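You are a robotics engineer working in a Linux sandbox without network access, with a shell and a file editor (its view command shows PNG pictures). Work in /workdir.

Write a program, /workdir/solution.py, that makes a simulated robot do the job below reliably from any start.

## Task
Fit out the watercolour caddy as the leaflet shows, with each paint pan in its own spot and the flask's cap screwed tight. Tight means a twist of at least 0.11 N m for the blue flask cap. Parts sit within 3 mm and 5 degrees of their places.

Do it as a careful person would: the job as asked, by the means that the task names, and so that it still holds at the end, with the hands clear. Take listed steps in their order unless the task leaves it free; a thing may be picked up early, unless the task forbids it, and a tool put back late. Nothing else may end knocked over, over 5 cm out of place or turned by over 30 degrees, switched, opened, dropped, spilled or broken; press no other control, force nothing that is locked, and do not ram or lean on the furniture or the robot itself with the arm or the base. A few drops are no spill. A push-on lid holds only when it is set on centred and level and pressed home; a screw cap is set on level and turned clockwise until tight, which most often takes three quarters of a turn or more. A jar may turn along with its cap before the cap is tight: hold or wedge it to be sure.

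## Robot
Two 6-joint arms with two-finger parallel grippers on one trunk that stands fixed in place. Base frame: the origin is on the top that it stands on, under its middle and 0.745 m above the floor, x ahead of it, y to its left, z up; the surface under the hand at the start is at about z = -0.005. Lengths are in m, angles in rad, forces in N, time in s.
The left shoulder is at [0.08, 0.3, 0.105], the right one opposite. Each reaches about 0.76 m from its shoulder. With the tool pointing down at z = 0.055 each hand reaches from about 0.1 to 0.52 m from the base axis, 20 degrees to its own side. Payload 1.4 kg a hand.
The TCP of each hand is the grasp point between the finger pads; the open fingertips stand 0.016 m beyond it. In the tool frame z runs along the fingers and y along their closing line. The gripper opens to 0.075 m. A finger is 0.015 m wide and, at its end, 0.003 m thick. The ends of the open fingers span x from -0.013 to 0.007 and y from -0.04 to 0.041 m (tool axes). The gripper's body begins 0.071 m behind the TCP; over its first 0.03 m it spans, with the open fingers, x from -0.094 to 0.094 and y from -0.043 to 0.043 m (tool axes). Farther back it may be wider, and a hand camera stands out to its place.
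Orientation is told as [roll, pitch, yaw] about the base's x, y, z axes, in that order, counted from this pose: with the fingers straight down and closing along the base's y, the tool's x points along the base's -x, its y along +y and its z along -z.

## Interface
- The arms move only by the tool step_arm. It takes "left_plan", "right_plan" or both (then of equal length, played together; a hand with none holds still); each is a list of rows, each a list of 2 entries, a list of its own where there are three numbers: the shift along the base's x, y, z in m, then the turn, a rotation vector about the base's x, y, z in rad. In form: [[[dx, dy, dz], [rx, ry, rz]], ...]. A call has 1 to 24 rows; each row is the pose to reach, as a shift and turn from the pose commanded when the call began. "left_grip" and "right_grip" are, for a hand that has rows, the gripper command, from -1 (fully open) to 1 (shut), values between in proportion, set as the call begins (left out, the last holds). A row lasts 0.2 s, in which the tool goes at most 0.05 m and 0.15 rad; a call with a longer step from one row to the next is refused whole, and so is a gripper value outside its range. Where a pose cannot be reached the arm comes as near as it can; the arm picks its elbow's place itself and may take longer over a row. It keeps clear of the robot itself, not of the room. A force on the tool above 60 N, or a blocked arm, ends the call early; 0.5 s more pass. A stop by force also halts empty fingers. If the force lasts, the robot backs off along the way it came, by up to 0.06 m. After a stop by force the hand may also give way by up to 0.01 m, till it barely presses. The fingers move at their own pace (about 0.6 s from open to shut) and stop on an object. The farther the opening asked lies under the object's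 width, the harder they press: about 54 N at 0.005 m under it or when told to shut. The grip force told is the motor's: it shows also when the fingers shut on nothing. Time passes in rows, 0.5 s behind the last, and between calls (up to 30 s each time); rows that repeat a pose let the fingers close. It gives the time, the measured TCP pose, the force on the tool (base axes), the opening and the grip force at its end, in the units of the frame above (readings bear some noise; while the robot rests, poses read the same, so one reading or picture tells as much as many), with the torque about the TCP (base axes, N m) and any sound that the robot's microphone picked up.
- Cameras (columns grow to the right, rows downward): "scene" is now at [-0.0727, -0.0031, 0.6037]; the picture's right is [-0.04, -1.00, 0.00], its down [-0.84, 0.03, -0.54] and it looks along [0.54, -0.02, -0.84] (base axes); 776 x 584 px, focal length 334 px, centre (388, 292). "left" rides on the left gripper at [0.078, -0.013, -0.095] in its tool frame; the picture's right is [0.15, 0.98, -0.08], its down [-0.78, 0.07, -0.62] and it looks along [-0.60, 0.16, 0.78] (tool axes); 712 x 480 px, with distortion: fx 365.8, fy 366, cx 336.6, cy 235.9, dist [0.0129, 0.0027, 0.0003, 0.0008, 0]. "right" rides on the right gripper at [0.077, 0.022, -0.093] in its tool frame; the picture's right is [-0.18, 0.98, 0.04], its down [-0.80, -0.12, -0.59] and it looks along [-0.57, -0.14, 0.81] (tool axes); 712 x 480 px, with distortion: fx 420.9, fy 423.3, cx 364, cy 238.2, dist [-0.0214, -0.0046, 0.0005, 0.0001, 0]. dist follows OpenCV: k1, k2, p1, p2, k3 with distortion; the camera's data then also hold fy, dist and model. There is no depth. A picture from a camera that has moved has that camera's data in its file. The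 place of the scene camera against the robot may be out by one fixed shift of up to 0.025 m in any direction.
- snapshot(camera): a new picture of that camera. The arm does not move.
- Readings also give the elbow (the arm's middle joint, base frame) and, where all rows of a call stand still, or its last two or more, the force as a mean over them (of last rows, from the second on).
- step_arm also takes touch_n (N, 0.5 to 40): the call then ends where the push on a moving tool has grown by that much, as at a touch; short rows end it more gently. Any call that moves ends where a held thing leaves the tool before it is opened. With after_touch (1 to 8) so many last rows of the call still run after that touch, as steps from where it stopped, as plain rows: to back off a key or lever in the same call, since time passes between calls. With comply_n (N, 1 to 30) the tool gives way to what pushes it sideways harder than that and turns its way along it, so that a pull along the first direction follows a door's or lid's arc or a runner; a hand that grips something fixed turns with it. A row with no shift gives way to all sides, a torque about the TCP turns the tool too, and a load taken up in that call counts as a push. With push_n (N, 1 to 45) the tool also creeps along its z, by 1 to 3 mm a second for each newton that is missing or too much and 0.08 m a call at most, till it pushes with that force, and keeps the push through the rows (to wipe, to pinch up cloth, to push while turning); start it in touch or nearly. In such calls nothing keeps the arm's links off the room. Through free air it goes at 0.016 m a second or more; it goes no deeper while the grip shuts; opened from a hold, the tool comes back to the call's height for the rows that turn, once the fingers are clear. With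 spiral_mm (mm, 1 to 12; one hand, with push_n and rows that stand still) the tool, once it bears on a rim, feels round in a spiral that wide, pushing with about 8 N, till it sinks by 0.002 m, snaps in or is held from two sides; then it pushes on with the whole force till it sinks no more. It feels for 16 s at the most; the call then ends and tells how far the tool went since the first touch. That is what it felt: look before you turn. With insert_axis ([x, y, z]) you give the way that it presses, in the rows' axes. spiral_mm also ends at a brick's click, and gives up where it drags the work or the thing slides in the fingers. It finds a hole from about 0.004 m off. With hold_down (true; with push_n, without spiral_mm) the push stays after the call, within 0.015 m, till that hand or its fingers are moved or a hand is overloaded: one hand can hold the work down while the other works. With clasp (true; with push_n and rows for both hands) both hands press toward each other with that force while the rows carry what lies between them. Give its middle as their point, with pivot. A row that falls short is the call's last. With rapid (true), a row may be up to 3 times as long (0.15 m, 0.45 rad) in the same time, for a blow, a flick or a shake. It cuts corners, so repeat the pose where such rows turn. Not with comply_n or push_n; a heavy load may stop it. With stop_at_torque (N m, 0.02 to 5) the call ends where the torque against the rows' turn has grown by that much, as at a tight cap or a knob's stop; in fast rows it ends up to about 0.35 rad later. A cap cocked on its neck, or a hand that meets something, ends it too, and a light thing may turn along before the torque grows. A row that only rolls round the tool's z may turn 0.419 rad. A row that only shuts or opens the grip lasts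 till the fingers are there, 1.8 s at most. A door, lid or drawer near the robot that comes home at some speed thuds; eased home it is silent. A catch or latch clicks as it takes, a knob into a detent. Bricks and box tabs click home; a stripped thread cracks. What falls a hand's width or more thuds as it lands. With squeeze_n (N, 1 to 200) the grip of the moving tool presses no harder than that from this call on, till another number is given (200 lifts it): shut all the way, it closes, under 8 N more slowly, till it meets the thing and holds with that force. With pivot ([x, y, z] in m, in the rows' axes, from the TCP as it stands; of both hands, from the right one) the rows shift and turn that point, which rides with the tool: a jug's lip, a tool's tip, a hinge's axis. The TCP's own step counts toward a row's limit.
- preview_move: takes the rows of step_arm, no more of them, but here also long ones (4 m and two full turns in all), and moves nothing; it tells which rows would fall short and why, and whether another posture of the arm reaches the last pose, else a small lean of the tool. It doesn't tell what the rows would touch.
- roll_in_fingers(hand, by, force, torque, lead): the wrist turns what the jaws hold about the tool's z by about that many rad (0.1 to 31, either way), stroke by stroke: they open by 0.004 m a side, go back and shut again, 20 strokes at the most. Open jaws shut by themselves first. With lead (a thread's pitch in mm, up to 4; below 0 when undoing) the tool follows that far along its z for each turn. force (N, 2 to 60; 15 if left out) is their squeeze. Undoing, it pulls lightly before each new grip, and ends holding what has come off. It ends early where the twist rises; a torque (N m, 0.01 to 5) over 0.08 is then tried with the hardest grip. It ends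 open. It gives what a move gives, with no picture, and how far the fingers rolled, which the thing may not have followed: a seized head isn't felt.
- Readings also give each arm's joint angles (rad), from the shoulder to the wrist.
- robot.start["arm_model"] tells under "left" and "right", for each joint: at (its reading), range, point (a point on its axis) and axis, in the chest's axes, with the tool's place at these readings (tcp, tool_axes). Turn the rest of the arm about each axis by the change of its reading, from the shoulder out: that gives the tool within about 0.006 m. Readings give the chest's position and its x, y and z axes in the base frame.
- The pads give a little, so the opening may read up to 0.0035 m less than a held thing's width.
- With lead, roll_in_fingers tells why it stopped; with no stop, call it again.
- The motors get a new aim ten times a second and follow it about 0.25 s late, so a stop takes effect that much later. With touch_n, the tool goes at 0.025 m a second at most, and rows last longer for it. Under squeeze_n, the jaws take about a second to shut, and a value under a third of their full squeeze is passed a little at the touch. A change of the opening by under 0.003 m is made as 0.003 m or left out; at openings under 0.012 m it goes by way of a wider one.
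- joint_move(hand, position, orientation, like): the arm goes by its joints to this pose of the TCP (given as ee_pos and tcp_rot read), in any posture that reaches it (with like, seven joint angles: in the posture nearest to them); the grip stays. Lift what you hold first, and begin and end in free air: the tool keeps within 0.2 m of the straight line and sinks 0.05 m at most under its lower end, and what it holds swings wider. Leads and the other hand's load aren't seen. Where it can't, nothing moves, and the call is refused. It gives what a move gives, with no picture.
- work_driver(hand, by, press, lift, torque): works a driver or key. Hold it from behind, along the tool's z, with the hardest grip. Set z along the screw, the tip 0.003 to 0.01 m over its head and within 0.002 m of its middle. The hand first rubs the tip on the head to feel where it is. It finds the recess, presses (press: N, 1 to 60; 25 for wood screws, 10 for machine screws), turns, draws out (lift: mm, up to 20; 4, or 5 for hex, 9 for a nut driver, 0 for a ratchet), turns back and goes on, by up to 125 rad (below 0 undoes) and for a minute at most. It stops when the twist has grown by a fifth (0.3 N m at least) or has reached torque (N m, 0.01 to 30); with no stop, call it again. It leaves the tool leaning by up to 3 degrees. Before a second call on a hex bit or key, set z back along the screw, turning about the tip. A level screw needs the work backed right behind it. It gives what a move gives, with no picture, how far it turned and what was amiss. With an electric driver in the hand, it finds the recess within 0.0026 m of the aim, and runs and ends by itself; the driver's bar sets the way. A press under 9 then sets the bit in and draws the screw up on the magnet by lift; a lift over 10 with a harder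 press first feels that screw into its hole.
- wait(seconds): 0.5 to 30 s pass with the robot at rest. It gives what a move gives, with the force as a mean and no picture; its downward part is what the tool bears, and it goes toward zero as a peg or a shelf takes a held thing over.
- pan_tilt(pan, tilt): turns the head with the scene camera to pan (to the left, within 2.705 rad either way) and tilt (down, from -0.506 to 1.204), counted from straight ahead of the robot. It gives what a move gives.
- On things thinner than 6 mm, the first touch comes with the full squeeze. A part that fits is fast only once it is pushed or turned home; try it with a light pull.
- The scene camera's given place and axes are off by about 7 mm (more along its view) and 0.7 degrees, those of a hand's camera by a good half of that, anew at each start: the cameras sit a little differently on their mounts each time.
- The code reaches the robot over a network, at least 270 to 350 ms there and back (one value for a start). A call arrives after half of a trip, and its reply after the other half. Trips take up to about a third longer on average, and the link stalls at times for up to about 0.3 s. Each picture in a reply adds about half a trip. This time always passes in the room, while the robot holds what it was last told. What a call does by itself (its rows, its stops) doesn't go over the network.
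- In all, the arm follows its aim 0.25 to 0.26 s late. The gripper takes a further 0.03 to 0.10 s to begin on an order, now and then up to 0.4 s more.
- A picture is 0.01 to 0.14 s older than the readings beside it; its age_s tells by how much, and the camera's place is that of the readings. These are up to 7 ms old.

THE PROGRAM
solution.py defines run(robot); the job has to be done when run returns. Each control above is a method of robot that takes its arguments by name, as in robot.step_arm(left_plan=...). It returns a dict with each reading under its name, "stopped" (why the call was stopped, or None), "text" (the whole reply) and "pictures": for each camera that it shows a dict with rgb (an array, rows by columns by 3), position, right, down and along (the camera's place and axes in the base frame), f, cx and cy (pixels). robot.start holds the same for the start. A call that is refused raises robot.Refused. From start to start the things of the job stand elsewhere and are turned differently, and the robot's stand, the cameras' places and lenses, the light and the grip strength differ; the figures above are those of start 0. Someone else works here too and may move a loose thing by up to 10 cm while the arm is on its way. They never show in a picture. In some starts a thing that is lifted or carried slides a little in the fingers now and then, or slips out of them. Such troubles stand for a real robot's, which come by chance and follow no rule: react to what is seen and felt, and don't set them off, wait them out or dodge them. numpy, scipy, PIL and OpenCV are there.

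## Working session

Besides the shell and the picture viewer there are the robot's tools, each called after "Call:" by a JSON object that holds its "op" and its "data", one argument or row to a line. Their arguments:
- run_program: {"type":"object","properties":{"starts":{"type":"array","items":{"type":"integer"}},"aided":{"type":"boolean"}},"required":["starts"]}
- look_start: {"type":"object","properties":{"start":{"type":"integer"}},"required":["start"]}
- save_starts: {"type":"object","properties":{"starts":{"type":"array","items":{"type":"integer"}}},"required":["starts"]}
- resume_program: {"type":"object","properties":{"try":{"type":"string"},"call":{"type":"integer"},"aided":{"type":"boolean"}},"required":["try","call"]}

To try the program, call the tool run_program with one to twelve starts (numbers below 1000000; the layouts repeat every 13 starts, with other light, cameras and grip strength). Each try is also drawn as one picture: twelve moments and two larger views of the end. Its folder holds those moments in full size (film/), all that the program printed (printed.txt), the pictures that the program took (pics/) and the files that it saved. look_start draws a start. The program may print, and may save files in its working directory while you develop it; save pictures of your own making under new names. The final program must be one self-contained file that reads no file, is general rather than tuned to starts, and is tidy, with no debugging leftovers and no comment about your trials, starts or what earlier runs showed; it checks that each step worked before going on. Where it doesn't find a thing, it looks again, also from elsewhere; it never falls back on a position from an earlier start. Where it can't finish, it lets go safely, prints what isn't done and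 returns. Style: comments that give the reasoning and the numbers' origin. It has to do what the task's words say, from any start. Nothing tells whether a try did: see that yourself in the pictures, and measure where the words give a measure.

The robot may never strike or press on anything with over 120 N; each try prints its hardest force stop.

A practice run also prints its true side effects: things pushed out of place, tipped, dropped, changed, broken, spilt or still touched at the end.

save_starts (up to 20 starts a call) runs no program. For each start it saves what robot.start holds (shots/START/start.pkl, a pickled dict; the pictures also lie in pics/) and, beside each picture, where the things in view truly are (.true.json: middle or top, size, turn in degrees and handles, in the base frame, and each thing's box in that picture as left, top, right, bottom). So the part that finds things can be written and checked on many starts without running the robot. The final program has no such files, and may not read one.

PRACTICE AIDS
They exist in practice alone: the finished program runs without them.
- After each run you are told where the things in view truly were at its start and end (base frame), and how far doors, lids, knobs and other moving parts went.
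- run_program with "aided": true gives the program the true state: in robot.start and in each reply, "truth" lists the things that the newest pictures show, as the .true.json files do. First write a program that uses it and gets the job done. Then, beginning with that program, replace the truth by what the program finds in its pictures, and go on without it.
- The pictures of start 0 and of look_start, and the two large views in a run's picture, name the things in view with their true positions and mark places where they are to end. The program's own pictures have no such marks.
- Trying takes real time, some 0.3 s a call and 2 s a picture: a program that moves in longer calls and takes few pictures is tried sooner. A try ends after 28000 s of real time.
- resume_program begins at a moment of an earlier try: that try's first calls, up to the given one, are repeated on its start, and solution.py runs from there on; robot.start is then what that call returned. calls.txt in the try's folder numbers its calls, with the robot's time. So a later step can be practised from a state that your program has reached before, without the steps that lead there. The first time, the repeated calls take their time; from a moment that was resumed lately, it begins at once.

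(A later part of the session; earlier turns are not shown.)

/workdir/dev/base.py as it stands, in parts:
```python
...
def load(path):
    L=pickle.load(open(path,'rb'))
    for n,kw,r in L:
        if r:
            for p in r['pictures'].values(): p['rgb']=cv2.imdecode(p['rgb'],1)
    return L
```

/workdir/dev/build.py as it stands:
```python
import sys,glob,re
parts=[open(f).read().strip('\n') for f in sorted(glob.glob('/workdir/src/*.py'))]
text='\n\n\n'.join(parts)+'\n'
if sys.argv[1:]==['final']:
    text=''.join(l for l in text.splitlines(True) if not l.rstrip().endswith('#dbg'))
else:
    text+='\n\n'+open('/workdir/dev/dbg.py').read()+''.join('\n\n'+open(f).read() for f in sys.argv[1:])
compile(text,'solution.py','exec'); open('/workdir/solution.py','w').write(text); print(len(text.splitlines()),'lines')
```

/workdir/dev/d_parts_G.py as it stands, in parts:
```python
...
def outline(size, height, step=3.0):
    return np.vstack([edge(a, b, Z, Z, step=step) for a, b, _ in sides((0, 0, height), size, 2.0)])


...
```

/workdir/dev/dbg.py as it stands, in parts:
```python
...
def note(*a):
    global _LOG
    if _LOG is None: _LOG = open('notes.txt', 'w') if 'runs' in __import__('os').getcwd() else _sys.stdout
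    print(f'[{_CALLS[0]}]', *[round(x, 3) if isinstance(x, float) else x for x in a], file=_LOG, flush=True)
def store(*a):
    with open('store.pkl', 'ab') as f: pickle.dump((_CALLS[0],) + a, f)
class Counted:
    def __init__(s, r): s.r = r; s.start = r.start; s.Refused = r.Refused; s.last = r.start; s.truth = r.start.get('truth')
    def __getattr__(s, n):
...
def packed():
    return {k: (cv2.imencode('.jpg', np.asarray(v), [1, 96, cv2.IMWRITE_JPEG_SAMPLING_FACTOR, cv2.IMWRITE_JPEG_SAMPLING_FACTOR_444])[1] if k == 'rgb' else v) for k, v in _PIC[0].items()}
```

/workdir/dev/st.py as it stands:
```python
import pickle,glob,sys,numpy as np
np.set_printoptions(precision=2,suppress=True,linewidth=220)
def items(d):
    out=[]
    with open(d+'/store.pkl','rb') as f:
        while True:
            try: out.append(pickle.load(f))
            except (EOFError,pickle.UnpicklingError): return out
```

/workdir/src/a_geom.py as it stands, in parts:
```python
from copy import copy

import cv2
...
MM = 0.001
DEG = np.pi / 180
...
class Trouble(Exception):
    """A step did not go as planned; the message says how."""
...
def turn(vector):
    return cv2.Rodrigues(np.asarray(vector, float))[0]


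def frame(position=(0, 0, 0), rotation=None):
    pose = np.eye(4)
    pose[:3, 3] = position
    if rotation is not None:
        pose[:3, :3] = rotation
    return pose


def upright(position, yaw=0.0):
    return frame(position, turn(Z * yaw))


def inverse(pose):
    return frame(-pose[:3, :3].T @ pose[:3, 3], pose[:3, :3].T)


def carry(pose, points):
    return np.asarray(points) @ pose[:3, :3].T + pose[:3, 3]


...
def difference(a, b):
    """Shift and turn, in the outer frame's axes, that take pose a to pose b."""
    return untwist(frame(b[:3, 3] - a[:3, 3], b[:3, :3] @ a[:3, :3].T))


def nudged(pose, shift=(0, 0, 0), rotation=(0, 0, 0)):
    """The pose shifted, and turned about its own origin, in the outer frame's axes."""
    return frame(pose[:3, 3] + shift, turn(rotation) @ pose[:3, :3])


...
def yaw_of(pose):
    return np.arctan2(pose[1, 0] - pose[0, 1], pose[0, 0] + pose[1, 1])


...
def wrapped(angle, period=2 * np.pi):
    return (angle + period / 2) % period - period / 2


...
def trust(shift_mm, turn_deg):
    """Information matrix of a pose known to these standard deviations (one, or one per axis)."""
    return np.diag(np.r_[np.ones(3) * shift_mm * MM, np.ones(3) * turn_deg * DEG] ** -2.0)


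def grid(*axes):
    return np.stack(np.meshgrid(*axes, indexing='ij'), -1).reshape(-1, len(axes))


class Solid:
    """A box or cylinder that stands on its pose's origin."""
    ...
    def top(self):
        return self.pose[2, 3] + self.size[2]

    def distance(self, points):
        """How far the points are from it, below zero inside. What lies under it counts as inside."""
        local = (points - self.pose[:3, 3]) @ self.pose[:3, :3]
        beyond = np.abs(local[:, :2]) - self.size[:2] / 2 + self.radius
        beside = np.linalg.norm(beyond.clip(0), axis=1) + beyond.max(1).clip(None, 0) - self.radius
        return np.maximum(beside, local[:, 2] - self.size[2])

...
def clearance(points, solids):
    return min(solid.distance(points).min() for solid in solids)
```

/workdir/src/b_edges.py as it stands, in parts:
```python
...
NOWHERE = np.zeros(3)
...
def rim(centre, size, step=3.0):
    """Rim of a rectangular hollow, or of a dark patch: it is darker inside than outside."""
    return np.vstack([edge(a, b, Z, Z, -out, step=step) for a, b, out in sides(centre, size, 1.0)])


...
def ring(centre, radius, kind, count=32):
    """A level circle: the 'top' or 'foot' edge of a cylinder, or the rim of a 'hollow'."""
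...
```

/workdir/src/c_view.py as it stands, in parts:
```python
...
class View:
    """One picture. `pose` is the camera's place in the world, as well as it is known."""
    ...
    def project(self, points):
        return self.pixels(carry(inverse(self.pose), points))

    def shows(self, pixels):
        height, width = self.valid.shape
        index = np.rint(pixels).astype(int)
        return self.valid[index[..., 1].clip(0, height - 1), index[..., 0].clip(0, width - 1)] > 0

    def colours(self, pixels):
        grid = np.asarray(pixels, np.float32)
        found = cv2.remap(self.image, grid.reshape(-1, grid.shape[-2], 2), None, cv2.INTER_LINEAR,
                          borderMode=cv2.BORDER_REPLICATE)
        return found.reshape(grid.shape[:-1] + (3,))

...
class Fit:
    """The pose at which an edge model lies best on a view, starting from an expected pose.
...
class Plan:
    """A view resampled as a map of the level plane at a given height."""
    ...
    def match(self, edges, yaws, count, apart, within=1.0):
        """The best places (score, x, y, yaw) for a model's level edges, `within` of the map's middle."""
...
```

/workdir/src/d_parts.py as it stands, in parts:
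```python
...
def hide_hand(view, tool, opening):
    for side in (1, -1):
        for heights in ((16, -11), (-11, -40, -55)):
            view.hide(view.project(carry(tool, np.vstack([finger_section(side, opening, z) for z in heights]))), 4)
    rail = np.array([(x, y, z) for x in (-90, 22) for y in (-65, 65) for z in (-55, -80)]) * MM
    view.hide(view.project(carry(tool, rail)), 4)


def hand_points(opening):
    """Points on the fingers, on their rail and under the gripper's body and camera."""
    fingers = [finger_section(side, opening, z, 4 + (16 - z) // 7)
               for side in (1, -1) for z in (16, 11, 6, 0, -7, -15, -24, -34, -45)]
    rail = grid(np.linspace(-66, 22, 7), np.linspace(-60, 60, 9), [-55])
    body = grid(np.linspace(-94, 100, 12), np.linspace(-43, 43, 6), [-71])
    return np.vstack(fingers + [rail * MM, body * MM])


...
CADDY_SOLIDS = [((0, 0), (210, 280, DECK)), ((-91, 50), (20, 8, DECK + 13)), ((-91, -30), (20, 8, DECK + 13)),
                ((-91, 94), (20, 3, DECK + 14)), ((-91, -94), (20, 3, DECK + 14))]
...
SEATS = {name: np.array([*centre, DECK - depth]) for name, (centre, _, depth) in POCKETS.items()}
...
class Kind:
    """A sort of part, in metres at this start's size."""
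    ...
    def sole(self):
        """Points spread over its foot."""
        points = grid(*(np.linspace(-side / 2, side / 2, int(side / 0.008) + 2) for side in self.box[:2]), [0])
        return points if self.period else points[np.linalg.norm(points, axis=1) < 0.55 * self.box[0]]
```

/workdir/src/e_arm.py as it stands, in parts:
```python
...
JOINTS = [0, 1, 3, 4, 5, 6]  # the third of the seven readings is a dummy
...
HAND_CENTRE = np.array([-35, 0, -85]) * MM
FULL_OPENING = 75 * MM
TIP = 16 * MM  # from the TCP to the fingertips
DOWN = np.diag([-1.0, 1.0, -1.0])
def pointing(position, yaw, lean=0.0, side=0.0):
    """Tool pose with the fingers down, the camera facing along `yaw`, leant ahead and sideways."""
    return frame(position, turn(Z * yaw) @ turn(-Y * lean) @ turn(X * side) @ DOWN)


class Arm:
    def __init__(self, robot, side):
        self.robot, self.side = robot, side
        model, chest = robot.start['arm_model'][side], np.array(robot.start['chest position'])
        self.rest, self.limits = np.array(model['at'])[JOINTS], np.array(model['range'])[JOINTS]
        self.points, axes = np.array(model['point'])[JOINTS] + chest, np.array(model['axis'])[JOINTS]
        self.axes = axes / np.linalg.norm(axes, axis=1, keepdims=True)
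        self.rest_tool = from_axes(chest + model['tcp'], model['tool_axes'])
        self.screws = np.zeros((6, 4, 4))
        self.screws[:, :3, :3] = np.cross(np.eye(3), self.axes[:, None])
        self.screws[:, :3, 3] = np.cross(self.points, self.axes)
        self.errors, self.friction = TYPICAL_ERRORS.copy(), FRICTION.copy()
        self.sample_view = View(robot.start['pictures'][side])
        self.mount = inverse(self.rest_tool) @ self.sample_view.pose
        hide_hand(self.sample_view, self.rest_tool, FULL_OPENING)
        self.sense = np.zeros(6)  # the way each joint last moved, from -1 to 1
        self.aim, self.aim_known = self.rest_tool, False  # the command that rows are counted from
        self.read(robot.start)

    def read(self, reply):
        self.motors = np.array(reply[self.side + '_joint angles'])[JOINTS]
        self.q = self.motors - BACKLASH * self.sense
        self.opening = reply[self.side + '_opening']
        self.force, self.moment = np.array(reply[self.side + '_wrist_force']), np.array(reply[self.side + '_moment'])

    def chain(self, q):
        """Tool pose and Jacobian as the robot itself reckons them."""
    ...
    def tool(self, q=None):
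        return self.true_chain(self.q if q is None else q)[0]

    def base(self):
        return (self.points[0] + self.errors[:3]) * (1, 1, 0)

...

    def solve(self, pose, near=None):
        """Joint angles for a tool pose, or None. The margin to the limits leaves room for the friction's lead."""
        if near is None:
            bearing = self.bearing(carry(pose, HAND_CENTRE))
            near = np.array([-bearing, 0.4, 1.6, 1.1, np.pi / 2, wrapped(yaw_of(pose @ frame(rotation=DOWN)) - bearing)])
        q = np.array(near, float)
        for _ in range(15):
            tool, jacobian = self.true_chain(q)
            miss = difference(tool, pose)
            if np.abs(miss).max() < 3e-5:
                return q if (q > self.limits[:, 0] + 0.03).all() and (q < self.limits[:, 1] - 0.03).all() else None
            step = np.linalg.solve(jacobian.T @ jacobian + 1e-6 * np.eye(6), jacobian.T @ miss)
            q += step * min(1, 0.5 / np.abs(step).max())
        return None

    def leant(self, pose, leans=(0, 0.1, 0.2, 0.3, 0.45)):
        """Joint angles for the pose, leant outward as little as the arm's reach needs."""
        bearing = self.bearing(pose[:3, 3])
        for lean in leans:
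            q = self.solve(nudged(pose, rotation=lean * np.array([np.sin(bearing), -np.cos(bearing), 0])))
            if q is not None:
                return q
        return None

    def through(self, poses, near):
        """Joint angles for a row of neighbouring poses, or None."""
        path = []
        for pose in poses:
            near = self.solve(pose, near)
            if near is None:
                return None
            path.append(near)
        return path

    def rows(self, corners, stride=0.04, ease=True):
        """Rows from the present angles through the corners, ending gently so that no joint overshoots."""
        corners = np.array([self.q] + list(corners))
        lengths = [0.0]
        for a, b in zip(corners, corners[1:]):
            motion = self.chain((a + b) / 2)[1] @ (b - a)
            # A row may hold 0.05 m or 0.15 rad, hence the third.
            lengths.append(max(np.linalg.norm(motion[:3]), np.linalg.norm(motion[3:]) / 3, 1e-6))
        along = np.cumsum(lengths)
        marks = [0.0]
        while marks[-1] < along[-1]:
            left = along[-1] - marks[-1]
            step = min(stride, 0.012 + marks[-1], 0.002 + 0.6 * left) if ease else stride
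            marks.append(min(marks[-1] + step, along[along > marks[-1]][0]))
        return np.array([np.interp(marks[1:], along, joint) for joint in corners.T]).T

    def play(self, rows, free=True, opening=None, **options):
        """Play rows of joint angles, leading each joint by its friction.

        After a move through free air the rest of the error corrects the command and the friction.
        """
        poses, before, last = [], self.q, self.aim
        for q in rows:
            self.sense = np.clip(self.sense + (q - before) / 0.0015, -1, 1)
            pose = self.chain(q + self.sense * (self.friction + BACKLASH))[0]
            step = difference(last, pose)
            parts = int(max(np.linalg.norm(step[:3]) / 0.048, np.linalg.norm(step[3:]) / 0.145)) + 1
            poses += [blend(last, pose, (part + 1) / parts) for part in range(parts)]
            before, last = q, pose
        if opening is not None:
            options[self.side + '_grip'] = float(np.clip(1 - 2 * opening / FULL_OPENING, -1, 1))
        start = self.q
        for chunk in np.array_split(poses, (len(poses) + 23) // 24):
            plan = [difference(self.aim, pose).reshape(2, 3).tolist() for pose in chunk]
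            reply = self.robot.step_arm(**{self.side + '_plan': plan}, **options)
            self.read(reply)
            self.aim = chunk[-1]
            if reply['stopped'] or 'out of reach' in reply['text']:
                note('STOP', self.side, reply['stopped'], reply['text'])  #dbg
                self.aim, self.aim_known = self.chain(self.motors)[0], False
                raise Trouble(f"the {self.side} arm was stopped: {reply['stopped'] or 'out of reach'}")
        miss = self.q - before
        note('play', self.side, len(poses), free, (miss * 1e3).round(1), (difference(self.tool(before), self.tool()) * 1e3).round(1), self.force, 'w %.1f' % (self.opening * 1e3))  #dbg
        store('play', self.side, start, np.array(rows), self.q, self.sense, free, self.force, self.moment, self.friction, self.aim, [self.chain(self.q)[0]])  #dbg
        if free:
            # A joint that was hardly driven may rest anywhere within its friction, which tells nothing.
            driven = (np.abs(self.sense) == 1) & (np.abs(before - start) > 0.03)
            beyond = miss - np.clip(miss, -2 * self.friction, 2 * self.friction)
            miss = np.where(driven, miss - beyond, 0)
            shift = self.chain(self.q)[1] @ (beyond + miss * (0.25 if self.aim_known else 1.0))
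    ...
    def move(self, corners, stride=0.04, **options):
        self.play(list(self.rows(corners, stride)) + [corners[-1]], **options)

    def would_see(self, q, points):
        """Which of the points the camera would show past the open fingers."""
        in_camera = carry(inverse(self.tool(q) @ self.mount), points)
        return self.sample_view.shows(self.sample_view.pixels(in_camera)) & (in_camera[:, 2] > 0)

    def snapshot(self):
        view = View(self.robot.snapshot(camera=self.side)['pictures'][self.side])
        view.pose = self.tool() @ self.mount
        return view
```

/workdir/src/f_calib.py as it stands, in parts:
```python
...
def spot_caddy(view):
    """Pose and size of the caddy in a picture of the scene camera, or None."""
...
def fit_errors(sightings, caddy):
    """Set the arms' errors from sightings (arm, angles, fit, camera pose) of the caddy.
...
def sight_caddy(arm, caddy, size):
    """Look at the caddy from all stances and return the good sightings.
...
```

```bash
cd /workdir; python3 - <<'E'
s=open('src/a_geom.py').read()
s=s.replace("from copy import copy\n","from collections import namedtuple\nfrom copy import copy\nfrom functools import lru_cache\n")
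open('src/a_geom.py','w').write(s)
s=open('src/d_parts.py').read()
s=s.replace("def hand_points","@lru_cache(64)\ndef hand_points")
open('src/d_parts.py','w').write(s)

s=open('src/e_arm.py').read()
s=s.replace("FULL_OPENING = 75 * MM\n","""HAND_CORNERS = np.array([(x, side * y, z) for x, y, z in ((100, 20, -95), (22, 65, -55), (-94, 65, -55))
                         for side in (-1, 0, 1)]) * MM
FULL_OPENING = 75 * MM
""")
s=s.replace("""        self.rest, self.limits = np.array(model['at'])[JOINTS], np.array(model['range'])[JOINTS]
""","""        self.rest = np.array(model['at'])[JOINTS]
        # The margin to the joints' ends leaves room for the friction's lead.
        self.low, self.high = (np.array(model['range'])[JOINTS] + (0.03, -0.03)).T
""")
s=s.replace('''    def solve(self, pose, near=None):
        """Joint angles for a tool pose, or None. The margin to the limits leaves room for the friction's lead."""''','''    def leeway(self, q):
        """How far a posture is from the joints' ends, or, at 0.1 m to the radian, from the arm's own foot.

        The robot lets no part of the hand come within about 0.07 m of the foot's axis.
        """
        corners = carry(self.tool(q), HAND_CORNERS) - self.base()
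        return min((q - self.low).min(), (self.high - q).min(), (np.hypot(*corners.T[:2]).min() - 0.07) / 0.1)

    def solve(self, pose, near=None):
        """Joint angles for a tool pose, or None."""''')
s=s.replace("return q if (q > self.limits[:, 0] + 0.03).all() and (q < self.limits[:, 1] - 0.03).all() else None","return q if self.leeway(q) > 0 else None")
a=s.index("    def leant("); b=s.index("    def through(")
s=s[:a]+'''    def raised(self, q, rise):
        """Joint angles with the TCP that much higher, the tool leaning as little as the reach needs."""
        pose = nudged(self.tool(q), Z * max(rise, 0))
        return least_squares(lambda angles: difference(self.tool(angles), pose) * (50, 50, 50, 1, 1, 1),
                             np.clip(q, self.low, self.high), bounds=(self.low, self.high), max_nfev=12).x

'''+s[b:]
a=s.index("    def through("); b=s.index("    def rows(")
s=s[:a]+'''    def through(self, poses):
        """Joint angles for a row of poses that begins near the present one."""
        path = [self.q]
        for pose in poses:
            path.append(self.solve(pose, path[-1]))
            if path[-1] is None:
                raise Trouble(f'the {self.side} arm cannot reach there')
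        return path[1:]

'''+s[b:]
s=s.replace('''            plan = [difference(self.aim, pose).reshape(2, 3).tolist() for pose in chunk]
            reply = self.robot.step_arm(**{self.side + '_plan': plan}, **options)
            self.read(reply)
            self.aim = chunk[-1]
            if reply['stopped'] or 'out of reach' in reply['text']:
                note('STOP', self.side, reply['stopped'], reply['text'])  #dbg
                self.aim, self.aim_known = self.chain(self.motors)[0], False
                raise Trouble(f"the {self.side} arm was stopped: {reply['stopped'] or 'out of reach'}")
''','''            self.send(chunk, **options)
''')
s=s.replace('''        if opening is not None:
            options[self.side + '_grip'] = float(np.clip(1 - 2 * opening / FULL_OPENING, -1, 1))
''','')
s=s.replace('''    def play(self, rows, free=True, opening=None, **options):''','''    def send(self, poses, opening=None, **options):
        if opening is not None:
            options[self.side + '_grip'] = float(np.clip(1 - 2 * opening / FULL_OPENING, -1, 1))
        plan = [difference(self.aim, pose).reshape(2, 3).tolist() for pose in poses]
        reply = self.robot.step_arm(**{self.side + '_plan': plan}, **options)
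        self.read(reply)
        self.aim = poses[-1]
        if reply['stopped'] or 'out of reach' in reply['text']:
            note('STOP', self.side, reply['stopped'])  #dbg
            self.aim, self.aim_known = self.chain(self.motors)[0], False
            raise Trouble(f"the {self.side} arm was stopped: {reply['stopped'] or 'out of reach'}")

    def grip(self, opening, **options):
        self.send([self.aim], opening, **options)
        note('grip', self.side, 'w %.1f' % (self.opening * 1e3), self.force, self.moment)  #dbg

    def play(self, rows, free=True, **options):''')
s=s.replace('''    def would_see(''','''    def settle(self, pose, **options):
        """Go to a nearby pose, and again until the joints' friction leaves less than 0.8 mm."""
        for _ in range(3):
            self.move(self.through([pose]), 0.02, **options)
            miss = difference(pose, self.tool())
            if np.linalg.norm(miss[:3] * (1, 1, 0.5)) < 0.8 * MM and np.linalg.norm(miss[3:]) < 0.8 * DEG:
                break

    def would_see(''')
s+='''
    def look(self):
        view = self.snapshot()
        view.side = self.side
        hide_hand(view, self.tool(), self.opening)
        store('view', self.side, TAG[0], view.pose, self.tool(), self.opening, self.robot.truth, packed())  #dbg
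        return view
'''
open('src/e_arm.py','w').write(s)
E
cat > src/g_find.py <<'E'
# ---------------------------------------------------------------- finding parts

# How well a calibrated arm knows the pose of a standing part: searched for, or seen before.
STANDING = trust((15, 15, 2), (0.7, 0.7, 20))
KNOWN = trust((4, 4, 2), (0.7, 0.7, 3))
# How a part's top differs from what is round it (the brush's handle from its ferrule), as weights
# on log red, green and blue; and about half of the least difference that was measured.
COLOUR_MARKS = {'rack': ((-1, -1, -1), 0.7), 'cup': ((-1, -1, -1), 0.6), 'cap': ((-1, 0, 1), 0.2),
                'eraser': ((1, -1, 0), 0.04), 'brush': ((1, -1, 0), 0.15)}


def candidates(view, kind, centre, half, count, yaws=None):
    """Rough poses at which a part's outline lies on picture edges, near `centre` and at its height."""
    cell = (2.5 if kind.box.max() > 0.1 else 1.5) * MM
    if yaws is None:
        # Between two yaws the ends move by about two cells.
        yaws = np.arange(0, min(kind.period, np.pi) or 1e-3, 4 * cell / kind.box[:2].max())
    plan = Plan(view, centre, half + kind.box[:2].max() * 0.6, centre[2] + kind.level, cell)
    poses = [upright((x, y, centre[2]), yaw) for score, x, y, yaw in plan.match(kind.outline, yaws, count, 12 * MM, half)
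             if score > 0.22]
    if kind.period > np.pi:
        poses = [pose @ upright(Y * shift * MM, yaw) for pose in poses for yaw in (0, np.pi) for shift in (-4, 0, 4)]
    return poses


def colour_at(view, points):
    """Median log colour at those of the points that show."""
    pixels = view.project(points)
    pixels = pixels[view.shows(pixels)]
    return np.log(np.median(view.colours(pixels), 0) + 10) if len(pixels) else np.full(3, np.nan)


def colour_fits(view, kind, pose):
    if kind.name not in COLOUR_MARKS:
        return True
    own = kind.sole() * 0.8 + Z * kind.level
    other = ring(NOWHERE, 1, 'foot')[:, :3] * (0.7 * kind.box + 12 * MM)
    if kind.name == 'brush':
        own, other = (grid([0], np.linspace(*span, 9), [6]) * kind.unit for span in ((-33, 20), (-58, -43)))
    weights, least = COLOUR_MARKS[kind.name]
    return (colour_at(view, carry(pose, own)) - colour_at(view, carry(pose, other))) @ weights > least


def merit(view, kind, fit):
    """How sure one picture makes it that the part is at the fitted pose, from 0 to 1."""
    return fit.quality * min(1, 0.3 + fit.seen) * (1 if colour_fits(view, kind, fit.pose) else 0.7)


def same_place(kind, a, b, shift, angle):
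    turned = abs(wrapped(yaw_of(a) - yaw_of(b), kind.period)) if kind.period else 0
    return np.linalg.norm(a[:2, 3] - b[:2, 3]) < shift and turned < angle


class Thing:
    """A part, by what is known of it."""

    def __init__(self, kind, pose):
        self.kind, self.pose, self.name, self.seated, self.colours = kind, pose, kind.name, False, []

    def solids(self):
        return self.kind.solids(self.pose)

    def sample_colour(self, view, fit):
        if self.kind.name == 'pan' and fit.quality > 0.6 and fit.seen > 0.7:
            paint = colour_at(view, carry(fit.pose, self.kind.sole() * 0.65 + Z * self.kind.level))
            shell = view.project(carry(fit.pose, rim(14.7 * Z, (30.9, 19.9), 1.5)[:, :3] * self.kind.unit))
            white = np.log(np.percentile(view.colours(shell), 80, axis=0) + 10)
            self.colours.append((view.side, paint, white))


class Workplace:
    """The map: where the caddy and the parts are."""

    def __init__(self, caddy, size):
        self.caddy = self.board = caddy
        self.unit = size * MM
        self.kinds = {name: Kind(name, self.unit) for name in Kind.TABLE}
        self.things = []

    def seat(self, name):
        return self.caddy @ frame(SEATS[name] * self.unit)

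    def caddy_solids(self):
        return [Solid(self.caddy @ frame(np.r_[centre, 0] * self.unit), np.array(size) * self.unit)
                for centre, size in CADDY_SOLIDS]

    def part_solids(self, *without):
        return [solid for thing in self.things if thing not in without for solid in thing.solids()]

    def solids_near(self, pose, reach, *without):
        return [solid for solid in self.caddy_solids() + self.part_solids(*without)
                if solid.distance(pose[None, :3, 3])[0] < reach]

    def missing(self):
        return [kind for kind in self.kinds.values() if sum(thing.kind is kind for thing in self.things) < kind.count]

    def guesses(self, view):
        """(merit, kind, pose) of whatever looks like one of the missing parts in a view."""
        # The fingers leave the picture free round the point 70 mm ahead of the camera's foot.
        ahead = view.pose[:3, 2] * (1, 1, 0)
        centre = view.pose[:3, 3] * (1, 1, 0) + 0.07 * ahead / np.linalg.norm(ahead)
        for kind in self.missing():
            # The brush lies on a rest.
            level = Z * (6 * MM if kind.name == 'brush' else 0)
            for pose in candidates(view, kind, centre + level, 0.15, 9 if kind.name == 'pan' else 3):
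                fit = Fit(view, kind.edges, pose, STANDING)
                yield merit(view, kind, fit), kind, fit.pose

    def identify(self, views, guesses):
        """Enter those guesses in the map that hold in several views and take up free room."""
        tried = []
        for worth, kind, pose in sorted(guesses, key=lambda guess: -guess[0]):
            if worth < 0.5 or any(thing.kind is kind and same_place(kind, thing.pose, pose, 5 * MM, 8 * DEG)
                                  for _, thing in tried):
                continue
            thing, merits = Thing(kind, pose), [0.4, 0.4]
            for view in views:
                if view.shows(view.project(carry(pose, kind.outline[:, :3]))).mean() > 0.4:
                    fit = Fit(view, kind.edges, pose, KNOWN, reaches=(8, 5, 3, 2))
                    merits.append(merit(view, kind, fit))
                    thing.sample_colour(view, fit)
            thing.merits = np.sort(merits[2:])[::-1]  #dbg
            tried.append((np.sort(merits)[-3:].mean(), thing))
        for worth, thing in sorted(tried, key=lambda entry: -entry[0]):
            core = carry(thing.pose, thing.kind.sole() * 0.8 + Z * 5 * MM)
            free = clearance(core, self.caddy_solids() + self.part_solids()) > -2 * MM
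            if worth > 0.5: note('guess', thing.name, worth, thing.merits[:6], 'free' * free, 'TAKEN' * bool(free and worth > .58 and thing.kind in self.missing()), (carry(inverse(self.board), thing.pose[:3, 3]) * 1e3).round(1), round(yaw_of(thing.pose) / DEG))  #dbg
            if free and worth > 0.58 and thing.kind in self.missing():
                self.things.append(thing)
E
cat > src/i_job.py <<'E'
# ---------------------------------------------------------------- the job

class Job:
    def __init__(self, robot):
        self.robot, self.arms = robot, [Arm(robot, side) for side in ('left', 'right')]
        self.map, self.busy = None, None

    def park(self, arm):
        bearing = 60 * DEG * np.sign(arm.base()[1])
        self.travel(arm, arm.solve(pointing(arm.base() + turn(Z * bearing) @ (0.2, 0, 0.13), bearing)))
        self.busy = None

    def travel(self, arm, goal, load=None, **options):
        """Go up, across above everything on the board, and down. The other arm makes way first."""
        if self.busy not in (None, arm):
            self.park(self.busy)
        self.busy = arm
        # Until all is found, reckon with the flask on top of the caddy.
        tallest = (max(solid.top() for solid in self.map.caddy_solids() + self.map.part_solids(load))
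                   if self.map and not self.map.missing() else 0.08)
        height = tallest + 20 * MM + TIP + (load.kind.tips if load else 0)
        corners = [arm.raised(q, height - arm.tool(q)[2, 3]) for q in (arm.q, goal)]
        if min(arm.leeway(q) for q in np.linspace(*corners, 12)[1:-1]) < -0.01:
            # The camera would swing through the arm's foot, so the hand turns farther out.
            bearing = -np.mean(corners, 0)[0]
            corners.insert(1, arm.solve(pointing(arm.base() + turn(Z * bearing) @ (0.24, 0, height), bearing)))
        arm.move(corners + [goal], **options)

    def calibrate(self):
        for arm in self.arms:
            self.park(arm)
        self.robot.pan_tilt(pan=0.0, tilt=1.0)
        caddy, size = spot_caddy(View(self.robot.snapshot(camera='scene')['pictures']['scene']))
        self.truth0 = self.robot.truth  #dbg
        sightings = []
        for arm in self.arms:
            sightings += sight_caddy(arm, caddy, size)
            self.park(arm)
        self.map = Workplace(caddy, size * fit_errors(sightings, caddy)[0])

    def lookouts(self):
        """Postures from which the board shows strip by strip, each place in three or more views.

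        The hand stays within 0.2 m beyond the caddy's middle, for the leaflet stands behind the parts.
        """
        for strip, y in enumerate(np.arange(-0.72, 0.73, 0.12)):
            for x in (-0.04, 0.04, 0.11)[::(-1) ** strip]:
                position = carry(self.map.board, (x, y, 0.06))
                arm = min(self.arms, key=lambda arm: np.linalg.norm(position - arm.base()))
                q = arm.solve(pointing(position, yaw_of(self.map.board), 0.25 * (x > 0.1)))
                if q is not None and abs(position[1]) < 0.53:
                    yield arm, arm.raised(q, 0.065)

    def survey(self):
        views, guesses = [], []
        for arm, q in self.lookouts():
            self.travel(arm, q, opening=FULL_OPENING)
            views.append(arm.look())
        #    guesses += self.map.guesses(views[-1])
        #self.map.identify(views, guesses)
E
cat >> dev/dbg.py <<'E'
TAG = ['']
def checkpoint(job, name):
    keep = job.robot; job.robot = None
    for a in job.arms: a.robot = None; a.sample_view.image = None
    def plain(o):
        if isinstance(o, (Job, Arm, Workplace, Thing, View)): return {'__c': type(o).__name__, **{k: plain(v) for k, v in o.__dict__.items()}}
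        if isinstance(o, Kind): return {'__k': o.name}
        if isinstance(o, list): return [plain(v) for v in o]
        if isinstance(o, dict): return {k: plain(v) for k, v in o.items()}
        return o
    store('check', name, plain(job)); note('CHECKPOINT', name, 'cpu %.0f' % _time.process_time(), 't %.0f' % keep.last['time_s'])
    job.robot = keep
    for a in job.arms: a.robot = keep
def revive(state, robot):
    kinds = {n: Kind(n, state['map']['unit']) for n in Kind.TABLE}
    def back(o):
        if isinstance(o, dict) and '__k' in o: return kinds[o['__k']]
        if isinstance(o, dict) and '__c' in o:
            r = object.__new__(globals()[o['__c']]); r.__dict__.update({k: back(v) for k, v in o.items() if k != '__c'}); return r
        if isinstance(o, list): return [back(v) for v in o]
        if isinstance(o, dict): return {k: back(v) for k, v in o.items()}
        return o
    job = back(state); job.robot = robot
    for a in job.arms: a.robot = robot
    if job.busy: job.busy = [a for a in job.arms if a.side == job.busy.side][0]
    return job
E
sed -i "s/s.last = r\$/s.last = r if n != 'snapshot' else s.last/" dev/dbg.py
cat > dev/x2.py <<'E'
def run(robot):
    job = Job(Counted(robot)); job.calibrate(); checkpoint(job, 'calib')
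    TAG[0] = 'survey'; job.survey(); checkpoint(job, 'survey')
E
python3 dev/build.py dev/x2.py; grep -n "s.last" dev/dbg.py
```

```text
1109 lines
11:    def __init__(s, r): s.r = r; s.start = r.start; s.Refused = r.Refused; s.last = r.start; s.truth = r.start.get('truth')
14:            r = getattr(s.r, n)(**kw); _CALLS[0] += 1; s.last = r if n != 'snapshot' else s.last
```

```bash
cd /workdir; cat > dev/fake.py <<'E'
from u import *
TR=pickle.load(open('dev/truth.pkl','rb'))
class Fake:
    def __init__(s,n): s.start=pickle.load(open(f'shots/{n}/start.pkl','rb')); s.truth=None
def fake_job(n):
    job=Job(Fake(n)); tr=TR[n%13]; c=tr['walnut watercolour caddy']
    for a in job.arms:
        a.errors[2]=-c['foot_top_z'][0]; a.log=[]
        def play(rows,free=True,a=a,**o): a.log.append(np.array(rows)); a.q=rows[-1]
        a.play=play
    job.map=m=Workplace(upright((*c['centre'][:2],0),np.radians(c['yaw']+90)),c['size'][0]/.28)
    return job,tr
def fill(job,tr):
    m=job.map
    for n,t in tr.items():
        for key,kn in (('rack','rack'),('paint','pan'),('flask','flask'),('eraser','eraser'),('dish','dish'),('cup','cup')):
            if key in n:
                k=m.kinds[kn]; th=Thing(k,upright((*t['centre'][:2],0),np.radians(t['yaw']+(90 if (t['size'][0]>t['size'][1])!=(k.box[0]>k.box[1]) else 0))))
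                if kn=='pan': th.name=n.split()[0]+' pan'
                m.things.append(th); break
    for kn,p in dict(eraser=(68,-488,0),dish=(-30,-505,0),cup=(158,-490,0),cap=(5,-425,0),brush=(160,230,6)).items():
        if m.kinds[kn] in m.missing(): m.things.append(Thing(m.kinds[kn],m.caddy@frame(np.array(p)*m.unit)))
if __name__=='__main__':
  for n in range(13):
    job,tr=fake_job(n); L=list(job.lookouts())
    for a in job.arms: job.park(a)
    for a,q in L: job.travel(a,q)
    out=[]
    for a in job.arms:
        Q=np.vstack(a.log[1:]); P=np.array([carry(inverse(job.map.board)@a.tool(q),hand_points(.075)) for q in Q])
        out+=[a.side,sum(b is a for b,_ in L),len(Q),'X %.0f z %.0f lee %.2f'%(P[...,0].max()*1e3,P[...,2].min()*1e3,min(a.leeway(q) for q in Q))]
    print(n,*out)
E
python3 dev/fake.py
```

```text
0 left 13 125 X 189 z 106 lee 0.00 right 13 140 X 225 z 106 lee 0.00
1 left 12 112 X 190 z 106 lee 0.00 right 13 139 X 222 z 106 lee 0.02
2 left 14 133 X 204 z 106 lee 0.00 right 12 130 X 220 z 106 lee 0.06
3 left 11 107 X 230 z 106 lee 0.12 right 14 150 X 210 z 106 lee 0.01
4 left 12 119 X 232 z 105 lee 0.08 right 12 131 X 210 z 106 lee 0.07
5 left 13 125 X 242 z 106 lee 0.01 right 12 131 X 209 z 106 lee 0.09
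6 left 14 134 X 193 z 106 lee 0.00 right 12 128 X 188 z 106 lee 0.00
7 left 12 112 X 189 z 106 lee 0.11 right 14 149 X 190 z 106 lee 0.00
8 left 13 125 X 189 z 106 lee 0.10 right 12 134 X 229 z 106 lee 0.02
9 left 12 119 X 233 z 105 lee 0.06 right 13 141 X 202 z 106 lee 0.01
10 left 11 108 X 226 z 106 lee 0.07 right 12 132 X 206 z 106 lee 0.06
11 left 12 112 X 188 z 106 lee 0.09 right 13 142 X 190 z 106 lee 0.04
12 left 14 135 X 236 z 106 lee 0.03 right 11 122 X 215 z 106 lee 0.11
```

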